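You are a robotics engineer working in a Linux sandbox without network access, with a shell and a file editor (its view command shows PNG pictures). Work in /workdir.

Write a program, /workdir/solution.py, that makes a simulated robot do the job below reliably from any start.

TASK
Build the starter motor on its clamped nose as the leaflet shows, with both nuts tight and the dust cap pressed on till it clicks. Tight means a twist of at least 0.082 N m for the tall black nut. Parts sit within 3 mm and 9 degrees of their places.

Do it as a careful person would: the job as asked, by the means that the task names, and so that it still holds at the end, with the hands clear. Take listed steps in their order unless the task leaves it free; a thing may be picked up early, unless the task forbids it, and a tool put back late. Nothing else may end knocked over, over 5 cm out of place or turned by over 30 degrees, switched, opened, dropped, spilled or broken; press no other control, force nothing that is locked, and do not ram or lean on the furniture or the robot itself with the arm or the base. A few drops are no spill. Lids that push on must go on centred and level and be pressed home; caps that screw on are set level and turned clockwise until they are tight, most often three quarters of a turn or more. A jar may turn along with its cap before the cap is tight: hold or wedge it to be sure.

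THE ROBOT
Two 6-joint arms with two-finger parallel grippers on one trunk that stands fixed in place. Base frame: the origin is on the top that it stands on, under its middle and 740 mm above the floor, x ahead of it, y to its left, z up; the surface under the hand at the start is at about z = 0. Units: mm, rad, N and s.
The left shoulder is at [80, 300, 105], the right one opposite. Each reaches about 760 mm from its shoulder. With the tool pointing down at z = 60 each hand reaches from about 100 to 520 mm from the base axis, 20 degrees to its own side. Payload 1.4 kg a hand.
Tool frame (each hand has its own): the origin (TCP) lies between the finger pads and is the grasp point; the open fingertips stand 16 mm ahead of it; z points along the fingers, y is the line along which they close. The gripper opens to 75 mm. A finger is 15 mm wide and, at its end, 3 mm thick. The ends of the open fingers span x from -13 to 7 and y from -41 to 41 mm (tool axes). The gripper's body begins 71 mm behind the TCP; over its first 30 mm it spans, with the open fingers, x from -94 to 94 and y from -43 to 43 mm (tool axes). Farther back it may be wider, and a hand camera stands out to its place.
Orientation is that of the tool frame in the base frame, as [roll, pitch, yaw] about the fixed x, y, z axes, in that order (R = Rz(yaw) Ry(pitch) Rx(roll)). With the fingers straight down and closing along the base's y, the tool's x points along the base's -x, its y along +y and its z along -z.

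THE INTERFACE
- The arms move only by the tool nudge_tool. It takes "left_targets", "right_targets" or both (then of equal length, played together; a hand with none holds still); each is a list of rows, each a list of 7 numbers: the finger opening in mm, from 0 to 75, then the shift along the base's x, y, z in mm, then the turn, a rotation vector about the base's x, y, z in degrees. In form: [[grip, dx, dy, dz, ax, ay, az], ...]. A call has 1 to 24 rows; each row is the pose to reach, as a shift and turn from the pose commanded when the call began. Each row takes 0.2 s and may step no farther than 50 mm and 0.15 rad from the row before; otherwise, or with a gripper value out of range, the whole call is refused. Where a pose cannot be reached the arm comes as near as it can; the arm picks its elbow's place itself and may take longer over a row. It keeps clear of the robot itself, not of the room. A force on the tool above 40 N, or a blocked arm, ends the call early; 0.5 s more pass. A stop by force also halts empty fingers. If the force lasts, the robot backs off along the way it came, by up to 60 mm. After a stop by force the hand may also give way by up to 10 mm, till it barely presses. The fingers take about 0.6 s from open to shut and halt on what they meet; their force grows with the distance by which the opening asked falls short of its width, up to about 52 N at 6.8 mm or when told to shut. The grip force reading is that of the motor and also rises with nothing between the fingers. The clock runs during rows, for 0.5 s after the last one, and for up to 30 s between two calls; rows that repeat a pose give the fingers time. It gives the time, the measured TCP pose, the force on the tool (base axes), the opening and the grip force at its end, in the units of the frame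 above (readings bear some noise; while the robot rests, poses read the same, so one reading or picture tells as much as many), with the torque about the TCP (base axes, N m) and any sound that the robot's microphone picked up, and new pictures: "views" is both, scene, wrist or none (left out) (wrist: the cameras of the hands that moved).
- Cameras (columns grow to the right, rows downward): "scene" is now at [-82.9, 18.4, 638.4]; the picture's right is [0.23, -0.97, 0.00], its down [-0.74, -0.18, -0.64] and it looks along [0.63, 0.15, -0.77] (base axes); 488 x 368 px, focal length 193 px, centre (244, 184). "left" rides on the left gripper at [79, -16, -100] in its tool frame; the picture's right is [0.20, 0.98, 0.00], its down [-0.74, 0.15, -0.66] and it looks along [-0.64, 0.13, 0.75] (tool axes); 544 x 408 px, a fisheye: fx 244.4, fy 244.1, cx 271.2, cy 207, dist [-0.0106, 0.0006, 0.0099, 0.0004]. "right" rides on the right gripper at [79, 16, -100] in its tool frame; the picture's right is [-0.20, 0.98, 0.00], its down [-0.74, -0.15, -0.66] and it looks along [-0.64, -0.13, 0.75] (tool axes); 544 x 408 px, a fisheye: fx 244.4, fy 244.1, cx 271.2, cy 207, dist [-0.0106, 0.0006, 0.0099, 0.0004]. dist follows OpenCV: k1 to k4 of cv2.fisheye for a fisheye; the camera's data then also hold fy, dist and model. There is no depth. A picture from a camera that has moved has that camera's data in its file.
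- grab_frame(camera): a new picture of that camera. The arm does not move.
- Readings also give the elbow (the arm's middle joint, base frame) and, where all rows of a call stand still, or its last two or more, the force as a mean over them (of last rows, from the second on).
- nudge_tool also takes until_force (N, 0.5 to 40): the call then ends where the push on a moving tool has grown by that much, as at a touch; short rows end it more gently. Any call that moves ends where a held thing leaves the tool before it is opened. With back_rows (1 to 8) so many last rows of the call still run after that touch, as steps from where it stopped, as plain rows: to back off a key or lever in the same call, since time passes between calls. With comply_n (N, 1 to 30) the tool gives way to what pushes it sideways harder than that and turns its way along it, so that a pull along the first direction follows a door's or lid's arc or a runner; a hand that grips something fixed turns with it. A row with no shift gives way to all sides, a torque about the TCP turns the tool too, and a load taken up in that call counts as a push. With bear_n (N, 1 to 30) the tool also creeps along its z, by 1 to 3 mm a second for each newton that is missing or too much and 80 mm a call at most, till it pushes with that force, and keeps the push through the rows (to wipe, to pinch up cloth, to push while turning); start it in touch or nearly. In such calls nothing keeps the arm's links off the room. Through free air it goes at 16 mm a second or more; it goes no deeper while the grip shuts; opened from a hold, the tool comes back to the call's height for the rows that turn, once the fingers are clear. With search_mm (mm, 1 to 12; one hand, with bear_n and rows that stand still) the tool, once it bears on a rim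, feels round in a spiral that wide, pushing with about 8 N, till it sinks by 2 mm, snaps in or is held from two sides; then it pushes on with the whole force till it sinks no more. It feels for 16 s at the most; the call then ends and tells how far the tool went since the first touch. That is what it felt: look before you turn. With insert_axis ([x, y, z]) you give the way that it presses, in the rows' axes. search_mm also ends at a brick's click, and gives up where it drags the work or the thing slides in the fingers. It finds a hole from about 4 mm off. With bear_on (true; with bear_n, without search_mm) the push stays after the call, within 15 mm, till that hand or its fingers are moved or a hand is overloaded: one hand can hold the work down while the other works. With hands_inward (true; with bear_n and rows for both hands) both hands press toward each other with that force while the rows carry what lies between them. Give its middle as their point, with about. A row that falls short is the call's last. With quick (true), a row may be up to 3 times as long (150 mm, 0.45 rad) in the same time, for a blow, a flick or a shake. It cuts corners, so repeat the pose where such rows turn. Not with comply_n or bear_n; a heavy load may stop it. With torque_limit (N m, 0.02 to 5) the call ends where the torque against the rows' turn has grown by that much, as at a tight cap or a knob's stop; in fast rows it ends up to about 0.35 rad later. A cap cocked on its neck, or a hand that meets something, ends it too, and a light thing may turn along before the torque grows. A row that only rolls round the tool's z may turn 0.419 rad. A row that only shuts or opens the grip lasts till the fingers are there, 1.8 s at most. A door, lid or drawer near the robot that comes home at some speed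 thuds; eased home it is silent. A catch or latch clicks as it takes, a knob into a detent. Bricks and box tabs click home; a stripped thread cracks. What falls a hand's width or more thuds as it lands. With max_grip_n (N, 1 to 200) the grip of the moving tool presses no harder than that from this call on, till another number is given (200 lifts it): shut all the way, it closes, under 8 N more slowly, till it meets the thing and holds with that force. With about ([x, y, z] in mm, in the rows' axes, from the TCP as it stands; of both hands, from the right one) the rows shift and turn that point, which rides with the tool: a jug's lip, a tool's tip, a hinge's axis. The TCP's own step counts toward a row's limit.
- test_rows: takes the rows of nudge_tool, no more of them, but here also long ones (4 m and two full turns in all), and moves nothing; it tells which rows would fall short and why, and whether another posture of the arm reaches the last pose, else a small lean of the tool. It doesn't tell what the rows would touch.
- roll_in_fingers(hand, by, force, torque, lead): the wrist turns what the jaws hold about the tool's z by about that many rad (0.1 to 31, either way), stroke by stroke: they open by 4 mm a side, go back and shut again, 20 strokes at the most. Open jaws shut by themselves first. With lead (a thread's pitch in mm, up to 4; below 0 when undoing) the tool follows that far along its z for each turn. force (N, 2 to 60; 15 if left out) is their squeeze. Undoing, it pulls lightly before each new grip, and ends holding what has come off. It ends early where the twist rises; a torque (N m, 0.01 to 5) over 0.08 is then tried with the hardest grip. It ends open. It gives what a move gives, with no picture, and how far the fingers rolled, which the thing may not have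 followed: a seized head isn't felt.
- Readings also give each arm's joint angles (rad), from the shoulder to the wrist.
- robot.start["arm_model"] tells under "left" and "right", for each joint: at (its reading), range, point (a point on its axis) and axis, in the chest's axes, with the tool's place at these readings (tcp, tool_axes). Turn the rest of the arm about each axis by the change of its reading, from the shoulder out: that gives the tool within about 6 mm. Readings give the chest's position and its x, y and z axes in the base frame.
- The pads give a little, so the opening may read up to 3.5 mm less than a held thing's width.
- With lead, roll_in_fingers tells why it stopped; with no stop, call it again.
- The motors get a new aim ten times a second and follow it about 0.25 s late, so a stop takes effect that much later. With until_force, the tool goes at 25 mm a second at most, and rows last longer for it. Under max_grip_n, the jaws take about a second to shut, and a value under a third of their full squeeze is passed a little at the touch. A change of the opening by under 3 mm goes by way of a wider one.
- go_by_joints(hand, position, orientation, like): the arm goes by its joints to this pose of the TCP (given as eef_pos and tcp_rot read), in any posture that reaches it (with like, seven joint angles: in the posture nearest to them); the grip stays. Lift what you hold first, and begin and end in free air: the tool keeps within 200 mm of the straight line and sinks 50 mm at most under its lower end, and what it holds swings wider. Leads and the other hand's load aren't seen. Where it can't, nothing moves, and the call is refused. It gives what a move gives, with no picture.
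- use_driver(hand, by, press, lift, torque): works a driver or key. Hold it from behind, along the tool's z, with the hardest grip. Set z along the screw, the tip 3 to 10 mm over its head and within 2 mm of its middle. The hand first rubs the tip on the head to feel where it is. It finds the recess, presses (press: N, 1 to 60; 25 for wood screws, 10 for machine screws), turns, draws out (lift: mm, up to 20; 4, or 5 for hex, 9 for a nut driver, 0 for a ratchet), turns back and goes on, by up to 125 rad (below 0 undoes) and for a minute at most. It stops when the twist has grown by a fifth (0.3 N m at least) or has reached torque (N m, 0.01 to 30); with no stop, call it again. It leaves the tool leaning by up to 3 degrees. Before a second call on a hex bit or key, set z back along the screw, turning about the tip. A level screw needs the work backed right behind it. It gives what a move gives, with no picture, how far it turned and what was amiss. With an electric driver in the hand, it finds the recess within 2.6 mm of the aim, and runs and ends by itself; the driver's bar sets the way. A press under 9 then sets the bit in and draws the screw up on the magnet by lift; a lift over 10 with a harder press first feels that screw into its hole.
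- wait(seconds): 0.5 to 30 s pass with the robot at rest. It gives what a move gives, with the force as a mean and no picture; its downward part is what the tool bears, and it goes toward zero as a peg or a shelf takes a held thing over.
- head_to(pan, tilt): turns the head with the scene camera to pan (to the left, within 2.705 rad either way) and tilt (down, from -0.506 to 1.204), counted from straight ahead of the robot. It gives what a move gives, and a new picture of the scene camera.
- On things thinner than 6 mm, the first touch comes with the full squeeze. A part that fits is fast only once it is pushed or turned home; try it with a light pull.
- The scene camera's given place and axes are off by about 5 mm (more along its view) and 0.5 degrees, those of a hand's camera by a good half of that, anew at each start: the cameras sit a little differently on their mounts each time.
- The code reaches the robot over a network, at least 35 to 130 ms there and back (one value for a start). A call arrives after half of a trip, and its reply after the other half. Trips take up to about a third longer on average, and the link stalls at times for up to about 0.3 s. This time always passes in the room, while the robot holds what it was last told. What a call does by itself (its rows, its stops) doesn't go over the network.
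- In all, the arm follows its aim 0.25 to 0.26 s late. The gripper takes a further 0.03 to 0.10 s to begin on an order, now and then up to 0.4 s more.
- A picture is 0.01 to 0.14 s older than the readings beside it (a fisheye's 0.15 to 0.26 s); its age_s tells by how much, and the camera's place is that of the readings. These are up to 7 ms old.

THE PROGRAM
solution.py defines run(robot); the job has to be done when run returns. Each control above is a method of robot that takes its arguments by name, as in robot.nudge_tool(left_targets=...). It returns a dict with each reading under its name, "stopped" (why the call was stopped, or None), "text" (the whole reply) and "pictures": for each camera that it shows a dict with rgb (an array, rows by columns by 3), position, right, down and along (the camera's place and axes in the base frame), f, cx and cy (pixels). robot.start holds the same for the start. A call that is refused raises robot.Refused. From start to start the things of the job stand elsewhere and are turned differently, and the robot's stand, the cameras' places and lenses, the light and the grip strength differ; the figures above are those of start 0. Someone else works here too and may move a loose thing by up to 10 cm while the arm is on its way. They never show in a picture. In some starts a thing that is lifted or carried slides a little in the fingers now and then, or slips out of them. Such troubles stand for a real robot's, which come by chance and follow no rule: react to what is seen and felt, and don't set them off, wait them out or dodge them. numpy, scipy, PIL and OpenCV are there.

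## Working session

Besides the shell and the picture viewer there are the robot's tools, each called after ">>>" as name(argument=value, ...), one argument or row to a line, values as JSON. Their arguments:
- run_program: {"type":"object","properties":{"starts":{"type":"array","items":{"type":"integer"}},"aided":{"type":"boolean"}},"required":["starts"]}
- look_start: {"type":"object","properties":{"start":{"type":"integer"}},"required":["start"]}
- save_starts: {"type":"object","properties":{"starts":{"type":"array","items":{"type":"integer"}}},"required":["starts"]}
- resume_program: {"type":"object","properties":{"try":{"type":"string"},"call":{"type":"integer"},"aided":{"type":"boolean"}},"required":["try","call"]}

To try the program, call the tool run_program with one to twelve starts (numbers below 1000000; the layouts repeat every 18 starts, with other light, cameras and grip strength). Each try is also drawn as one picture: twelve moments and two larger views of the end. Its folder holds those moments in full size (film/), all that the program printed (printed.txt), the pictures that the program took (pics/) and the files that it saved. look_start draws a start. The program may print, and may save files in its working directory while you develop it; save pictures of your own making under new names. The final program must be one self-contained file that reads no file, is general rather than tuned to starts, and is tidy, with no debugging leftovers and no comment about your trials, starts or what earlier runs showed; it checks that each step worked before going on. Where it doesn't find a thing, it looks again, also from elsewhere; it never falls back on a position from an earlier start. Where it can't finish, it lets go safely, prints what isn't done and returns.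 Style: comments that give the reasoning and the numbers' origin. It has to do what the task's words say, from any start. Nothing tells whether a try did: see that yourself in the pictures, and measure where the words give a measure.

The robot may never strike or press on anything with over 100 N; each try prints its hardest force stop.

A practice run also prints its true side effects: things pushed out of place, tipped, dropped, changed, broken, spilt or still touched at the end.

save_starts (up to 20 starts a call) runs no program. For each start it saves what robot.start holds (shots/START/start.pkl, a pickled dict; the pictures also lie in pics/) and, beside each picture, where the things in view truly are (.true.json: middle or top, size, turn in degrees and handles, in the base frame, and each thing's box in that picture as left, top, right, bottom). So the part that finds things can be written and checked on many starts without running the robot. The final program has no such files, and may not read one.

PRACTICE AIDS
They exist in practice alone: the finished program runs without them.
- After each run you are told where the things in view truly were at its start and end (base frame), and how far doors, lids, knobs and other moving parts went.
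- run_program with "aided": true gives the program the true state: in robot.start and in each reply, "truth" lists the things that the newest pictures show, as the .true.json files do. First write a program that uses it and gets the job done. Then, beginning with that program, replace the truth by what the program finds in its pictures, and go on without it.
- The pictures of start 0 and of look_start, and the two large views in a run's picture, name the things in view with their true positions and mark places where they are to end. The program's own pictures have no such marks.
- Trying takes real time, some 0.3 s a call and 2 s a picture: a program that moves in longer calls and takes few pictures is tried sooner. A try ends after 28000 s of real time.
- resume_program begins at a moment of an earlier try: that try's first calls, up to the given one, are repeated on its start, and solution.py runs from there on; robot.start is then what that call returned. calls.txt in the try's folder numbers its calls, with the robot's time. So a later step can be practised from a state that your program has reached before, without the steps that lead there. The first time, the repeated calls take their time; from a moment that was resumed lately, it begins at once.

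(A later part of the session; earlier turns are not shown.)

```bash
cd /workdir && ls -la . dev runs tmp | head -120
```

```text
.:
total 48
drwxr-xr-x  8 agent agent  4096 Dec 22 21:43 .
drwxr-xr-x 22 root  root   4096 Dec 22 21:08 ..
drwxr-xr-x  2 agent agent  4096 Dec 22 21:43 dev
drwxr-xr-x  2 agent agent  4096 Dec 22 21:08 pics
drwxr-xr-x 10 agent agent  4096 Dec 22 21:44 runs
drwxr-xr-x 20 agent agent  4096 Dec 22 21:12 shots
-rw-r--r--  1 agent agent 10499 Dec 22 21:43 solution.py
drwxr-xr-x  3 agent agent  4096 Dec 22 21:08 start0
drwxr-xr-x  2 agent agent  4096 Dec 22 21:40 tmp

dev:
total 68
drwxr-xr-x 2 agent agent 4096 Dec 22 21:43 .
drwxr-xr-x 8 agent agent 4096 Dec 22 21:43 ..
-rw-r--r-- 1 agent agent 4944 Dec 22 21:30 ba.py
-rw-r--r-- 1 agent agent 3502 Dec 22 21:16 base.py
-rw-r--r-- 1 agent agent 5650 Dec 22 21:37 errmodel.py
-rw-r--r-- 1 agent agent 5194 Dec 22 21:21 exp1.py
-rw-r--r-- 1 agent agent 1803 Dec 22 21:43 exp2.py
-rw-r--r-- 1 agent agent 1663 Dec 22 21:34 offs.py
-rw-r--r-- 1 agent agent  892 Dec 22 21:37 refine_poses.py
-rw-r--r-- 1 agent agent 8376 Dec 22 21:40 shp.py
-rw-r--r-- 1 agent agent  880 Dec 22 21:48 t.py
-rw-r--r-- 1 agent agent 1445 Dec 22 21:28 util.py

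runs:
total 40
drwxr-xr-x 10 agent agent 4096 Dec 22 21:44 .
drwxr-xr-x  8 agent agent 4096 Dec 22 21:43 ..
drwxr-xr-x  4 agent agent 4096 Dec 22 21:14 002_start4
drwxr-xr-x  4 agent agent 4096 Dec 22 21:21 003_start11
drwxr-xr-x  4 agent agent 4096 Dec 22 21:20 003_start3
drwxr-xr-x  4 agent agent 4096 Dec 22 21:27 004_start0
drwxr-xr-x  4 agent agent 4096 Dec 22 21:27 004_start11
drwxr-xr-x  4 agent agent 4096 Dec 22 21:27 004_start3
drwxr-xr-x  4 agent agent 4096 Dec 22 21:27 004_start7
drwxr-xr-x  4 agent agent 4096 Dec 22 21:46 005_start7

tmp:
total 768168
drwxr-xr-x 2 agent agent     4096 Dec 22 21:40 .
drwxr-xr-x 8 agent agent     4096 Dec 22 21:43 ..
-rw-r--r-- 1 agent agent 67279808 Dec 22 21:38 V0.pkl
-rw-r--r-- 1 agent agent 73963453 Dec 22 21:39 V11.pkl
-rw-r--r-- 1 agent agent 60596463 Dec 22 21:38 V3.pkl
-rw-r--r-- 1 agent agent 56586228 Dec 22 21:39 V7.pkl
-rw-r--r-- 1 agent agent 67279989 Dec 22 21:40 W0.pkl
-rw-r--r-- 1 agent agent 73963649 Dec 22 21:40 W11.pkl
-rw-r--r-- 1 agent agent 60596629 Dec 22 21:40 W3.pkl
-rw-r--r-- 1 agent agent 56586385 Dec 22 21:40 W7.pkl
-rw-r--r-- 1 agent agent  1906738 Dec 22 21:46 a.png
-rw-r--r-- 1 agent agent  2051147 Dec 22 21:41 b.png
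-rw-r--r-- 1 agent agent 69104063 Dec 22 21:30 ba0.pkl
-rw-r--r-- 1 agent agent 75782338 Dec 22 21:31 ba11.pkl
-rw-r--r-- 1 agent agent 62425932 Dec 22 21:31 ba3.pkl
-rw-r--r-- 1 agent agent 58418957 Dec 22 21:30 ba7.pkl
-rw-r--r-- 1 agent agent      526 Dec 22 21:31 o1
-rw-r--r-- 1 agent agent      540 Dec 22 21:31 o2
-rw-r--r-- 1 agent agent      821 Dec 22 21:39 off.pkl
```

```bash
cd /workdir/dev && cat base.py util.py exp1.py
```

```text
import numpy as np, cv2
from scipy.spatial.transform import Rotation as Ro

def rot(v):
    return cv2.Rodrigues(np.asarray(v,float))[0]
def rotvec(R):
    return Ro.from_matrix(R).as_rotvec()
def Rz(a): return rot([0,0,a])
def Ry(a): return rot([0,a,0])
def Rx(a): return rot([a,0,0])
def pose(R=None,p=(0,0,0)):
    T=np.eye(4)
    if R is not None: T[:3,:3]=R
    T[:3,3]=p
    return T
def inv(T):
    return pose(T[:3,:3].T,-T[:3,:3].T@T[:3,3])
def apply(T,P):
    return np.asarray(P,float)@T[:3,:3].T+T[:3,3]
DOWN=np.diag([-1.,1,-1])
def tool_R(heading,lean): return Rz(heading)@Ry(-lean)@DOWN
J6=[0,1,3,4,5,6]
class Kin:
    def __init__(s,start,side):
        m=start['arm_model'][side]
        C=pose(np.array(start['chest axes']).T,start['chest position'])
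        s.q0=np.array(m['at'])[J6]; s.lim=np.array(m['range'])[J6]
        s.pt=apply(C,np.array(m['point'])[J6]); ax=np.array(m['axis'])[J6]@C[:3,:3].T
        s.ax=ax/np.linalg.norm(ax,axis=1)[:,None]
        s.T0=C@pose(Ro.from_matrix(np.array(m['tool_axes']).T).as_matrix(),m['tcp'])
    def fk(s,q,full=False):
        T=np.eye(4); P=[];A=[]
        for i in range(6):
            P.append(apply(T,s.pt[i])); A.append(T[:3,:3]@s.ax[i])
            R=rot(s.ax[i]*(q[i]-s.q0[i])); T=T@pose(R,s.pt[i]-R@s.pt[i])
        T=T@s.T0
        return (T,np.array(P),np.array(A)) if full else T
    def jac(s,q):
        T,P,A=s.fk(q,True)
        return T,np.vstack([np.cross(A,T[:3,3]-P).T,A.T])
    def ik(s,T,q=None):
        q=(s.q0 if q is None else q).copy()
        W=np.array([1,1,1,200,200,200.])
        for i in range(40):
            F,J=s.jac(q)
            e=np.r_[T[:3,3]-F[:3,3],rotvec(T[:3,:3]@F[:3,:3].T)]*W
            if np.abs(e).max()<1e-3: return q
            J=J*W[:,None]
            d=np.linalg.solve(J.T@J+4*np.eye(6),J.T@e)
            q+=d*min(1,0.5/np.abs(d).max())
        return None
    def margin(s,T,q=None):
        q=s.ik(T,q)
        return -1 if q is None else min((q-s.lim[:,0]).min(),(s.lim[:,1]-q).min())
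def read_T(r,side):
    return pose(Ro.from_euler('xyz',r[side+'_tcp_rot']).as_matrix(),r[side+'_eef_pos'])
def cam_T(p):
    return pose(Ro.from_matrix(np.array([p['right'],p['down'],p['along']]).T).as_matrix(),p['position'])
class Lens:
    def __init__(s,p):
        s.f=np.array([p['f'],p.get('fy',p['f'])]); s.c=np.array([p['cx'],p['cy']]); s.k=np.array(p['dist']) if 'dist' in p else None
    def project(s,P):
        P=np.asarray(P,float)
        if s.k is None: return P[...,:2]/P[...,2:]*s.f+s.c
        r=np.hypot(P[...,0],P[...,1])+1e-12; t=np.arctan2(r,P[...,2]); u=t*t; k=s.k
        d=t*(1+u*(k[0]+u*(k[1]+u*(k[2]+u*k[3]))))
        return P[...,:2]*(d/r)[...,None]*s.f+s.c
    def rays(s,uv):
        x=(np.asarray(uv,float)-s.c)/s.f
        if s.k is None:
            v=np.concatenate([x,np.ones(x.shape[:-1]+(1,))],-1); return v/np.linalg.norm(v,axis=-1,keepdims=True)
        d=np.linalg.norm(x,axis=-1)+1e-12; t=d.copy(); k=s.k
        for i in range(8):
            u=t*t; t=d/(1+u*(k[0]+u*(k[1]+u*(k[2]+u*k[3]))))
        return np.concatenate([x*(np.sin(t)/d)[...,None],np.cos(t)[...,None]],-1)
def on_plane(L,T,uv,z):
    d=L.rays(uv)@T[:3,:3].T
    return T[:3,3]+d*((z-T[2,3])/d[...,2])[...,None]
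def ortho(img,L,T,x0,x1,y0,y1,z,res):
    X,Y=np.meshgrid(np.arange(x1,x0,-res),np.arange(y1,y0,-res),indexing='ij')
    uv=L.project(apply(inv(T),np.stack([X,Y,np.full_like(X,z)],-1))).astype(np.float32)
    return cv2.remap(img,uv[...,0],uv[...,1],cv2.INTER_CUBIC)
import sys; sys.path.insert(0,'/workdir/dev')
from base import *
import pickle, json
np.set_printoptions(suppress=True,linewidth=200)
def load(run):
    L=pickle.load(open(f'/workdir/runs/{run}/log.pkl','rb')); V=[]
    for r in L[1:]:
        p=r.get('pictures',{}).get(r['side'])
        if p: V.append(dict(tag=r['tag'],side=r['side'],img=np.ascontiguousarray(p['rgb'][...,::-1]),L=Lens(p),C=cam_T(p),T=read_T(r,r['side']),q=np.array(r[r['side']+'_joint angles'])[J6],r=r))
    return L,V
def grid(ims,n):
    h=max(i.shape[0] for i in ims); w=max(i.shape[1] for i in ims)
    ims=[cv2.copyMakeBorder(i,0,h-i.shape[0],0,w-i.shape[1],0) for i in ims]
    ims=ims+[np.zeros_like(ims[0])]*(-len(ims)%n)
    return np.vstack([np.hstack(ims[i:i+n]) for i in range(0,len(ims),n)])
def look(img,L,C,tgt,half,px=380,gamma=0.7):
    d=np.asarray(tgt,float)-C[:3,3]; D=np.linalg.norm(d); z=d/D; x=np.cross(z,[0,0,1.]); x/=np.linalg.norm(x); y=np.cross(z,x)
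    a=(np.arange(px)-(px-1)/2)*2*half/px
    P=np.asarray(tgt)+a[None,:,None]*x+a[:,None,None]*y
    uv=L.project(apply(inv(C),P)).astype(np.float32)
    o=cv2.remap(img,uv[...,0],uv[...,1],cv2.INTER_CUBIC)
    o=(255*(o/255.)**gamma).astype(np.uint8)
    def pr(Q):
        Q=np.asarray(Q,float)-C[:3,3]
        return np.stack([Q@x,Q@y],-1)/(Q@z)[...,None]*D*px/2/half+(px-1)/2
    return o,pr
def truth(s):
    return json.load(open(f'/workdir/shots/{s}/pics/000_scene.true.json'))['things']
import pickle, time, os
LOG=[]
def gripper_points(g=75):
    P=[]
    for s in (-1,1):
        for z in np.arange(16,-72,-12):
            k=(16-z)/87
            for x in np.linspace(-13-k*70,7+k*5,2+int(k*4)):
                for y in (g/2,g/2+3+k*25): P.append([x,s*y,z])
    for z in (-71,-100,-130):
        for x in np.linspace(-94,100,10):
            for y in np.linspace(-60,60,5): P.append([x,y,z])
    return np.array(P)
GP=gripper_points()
def clearance(T,obs):
    P=apply(T,GP)
    c=min(P[:,2].min(),(535+0.25*P[:,2]-P[:,0]).min())
    for x,y,r,h in obs:
        a=np.hypot(P[:,0]-x,P[:,1]-y)-r; b=P[:,2]-h
        c=min(c,np.where((a>0)&(b>0),np.hypot(a,b),np.maximum(a,b)).min())
    return c
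class Arm:
    def __init__(s,robot,side):
        s.r=robot; s.side=side; s.k=Kin(robot.start,side)
        s.T=read_T(robot.start,side); s.q=s.k.ik(s.T); s.g=75
        s.X=inv(s.T)@cam_T(robot.start['pictures'][side])
    def send(s,Ts,tag,**kw):
        rows=[[float(x) for x in (s.g,*(T[:3,3]-s.T[:3,3]),*np.degrees(rotvec(T[:3,:3]@s.T[:3,:3].T)))] for T in Ts]
        t=time.time()
        r=s.r.nudge_tool(**{s.side+'_targets':rows},**kw)
        s.T=Ts[-1]; s.q=s.k.ik(s.T,s.q)
        r=dict(r); r.update(tag=tag,side=s.side,cmd=s.T.copy(),rows=len(rows),real=time.time()-t); r.pop('truth',None)
        LOG.append(r)
        s.bad=bool(r['stopped'] or 'reach' in r['text'])
        if s.bad:
            print(tag,r['stopped'],[v for k,v in r.items() if 'reach' in k])
            w=s.r.wait(seconds=2); s.T=read_T(w,s.side); s.q=s.k.ik(s.T,np.array(w[s.side+'_joint angles'])[J6])
        return r
    def qpath(s,q0,q1):
        for n in range(1,80):
            Ts=[s.k.fk(q0+(q1-q0)*i/n) for i in range(n+1)]
            if all(np.linalg.norm(a[:3,3]-b[:3,3])<40 and np.linalg.norm(rotvec(a[:3,:3]@b[:3,:3].T))<0.14 for a,b in zip(Ts,Ts[1:])): return Ts[1:]
    def high(s,q):
        return np.array([q[0],0.3,1.0,1.3,1.571,q[5]*0.5])
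    def go(s,q,obs,tag,**kw):
        for way in ([s.q,q],[s.q,(s.q+q)/4+s.high((s.q+q)/2)/2,q],[s.q,s.up(s.q),s.up(q),q],[s.q,s.up(s.q),s.high(s.q),s.high(q),s.up(q),q]):
            Ts=sum((s.qpath(a,b) for a,b in zip(way,way[1:])),[])
            if all(clearance(T,obs)>17 for T in Ts): break
        else:
            print('no path',tag); return
        Ts+= [Ts[-1]]*2
        while len(Ts)>24:
            s.send(Ts[:20],'via'); Ts=Ts[20:]
            if s.bad: return
        return s.send(Ts,tag,**kw)
    def up(s,q):
        T=s.k.fk(q)
        for i in range(12):
            T[2,3]+=10
            if s.k.margin(T,q)<0.05: break
            q=s.k.ik(T,q)
        return q
def views(a,tgt,obs,n,rng,dist):
    out=[]
    for i in range(4000):
        head=np.arctan2(tgt[1]-a.k.pt[0,1],tgt[0]-60)+rng.uniform(-1.9,1.9)
        R=tool_R(head,rng.uniform(-0.3,0.9))@Rx(rng.uniform(-0.4,0.4))
        ray=np.array([rng.uniform(-.4,.4),rng.uniform(-.7,-.25),1]); ray/=np.linalg.norm(ray)
        T=pose(R,tgt-R@apply(a.X,ray*rng.uniform(*dist)))
        if clearance(T,obs)<24: continue
        if a.k.margin(T)<0.08: continue
        c=(T@a.X)[:3,3]
        if any(np.linalg.norm(c-o[2])<45 for o in out): continue
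        out.append((head,a.k.ik(T),c))
        if len(out)==n: break
    return [o[1] for o in sorted(out,key=lambda o:o[0])]
def run(robot):
    print(os.getcwd(),os.path.exists('/workdir/dev/base.py'))
    tr={t['name']:t for t in robot.start['truth']}
    obs=[(*t['centre'][:2],max(t['size'][:2])*0.6,t['foot_top_z'][1]) for t in robot.start['truth']]+[(348,30,50,135),(-40,0,60,700),(60,300,65,200),(60,-300,65,200)]
    tr['nose']={'centre':[348,30,40]}; tr['studs']={'centre':[348,30,100]}
    rng=np.random.default_rng(0)
    st=dict(robot.start); st['tag']='start'; LOG.append(st)
    try:
      for side in ('left','right'):
        a=Arm(robot,side); home=a.q.copy()
        a.send([a.T]*3,'still',views='wrist')
        if side=='left':
            def sh(d,tag):
                T=a.T.copy(); T[:3,3]+=d; a.send([T],tag)
            def wt(x):
                t=time.time(); r=dict(robot.wait(seconds=x)); r.update(tag='wait',side=side,cmd=a.T.copy(),rows=0,real=time.time()-t); LOG.append(r)
            sh([-20,-20,-25],'step')
            for x in (.5,.5,1,1,2,4): wt(x)
            for i in range(4): sh([.5,0,0],'x+.5')
            for i in range(4): sh([0,.5,0],'y+.5')
            wt(3)
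            for i in range(4): sh([0,0,.5],'z+.5')
            for i in range(3): sh([-1,-1,0],'xy-1')
            wt(3)
        for name,t in tr.items():
            if name in('gasket rest','five-pole core','copper lighting coil'): continue
            if name not in('nose','studs') and (t['centre'][1]>0)!=(side=='left'): continue
            for q in views(a,np.array(t['centre'],float),obs,5 if name=='nose' else 4,rng,(120,170) if name in('nose','studs','starter armature') else (85,135)):
                a.go(q,obs,name,views='wrist')
        a.go(home,obs,'home',views='wrist')
        for g in (50,25,0):
            a.g=g; a.send([a.T]*4,'grip',views='wrist')
        a.g=75
    finally:
        pickle.dump(LOG,open('log.pkl','wb'))
    print(len(LOG),sum(r.get('real',0) for r in LOG))
```

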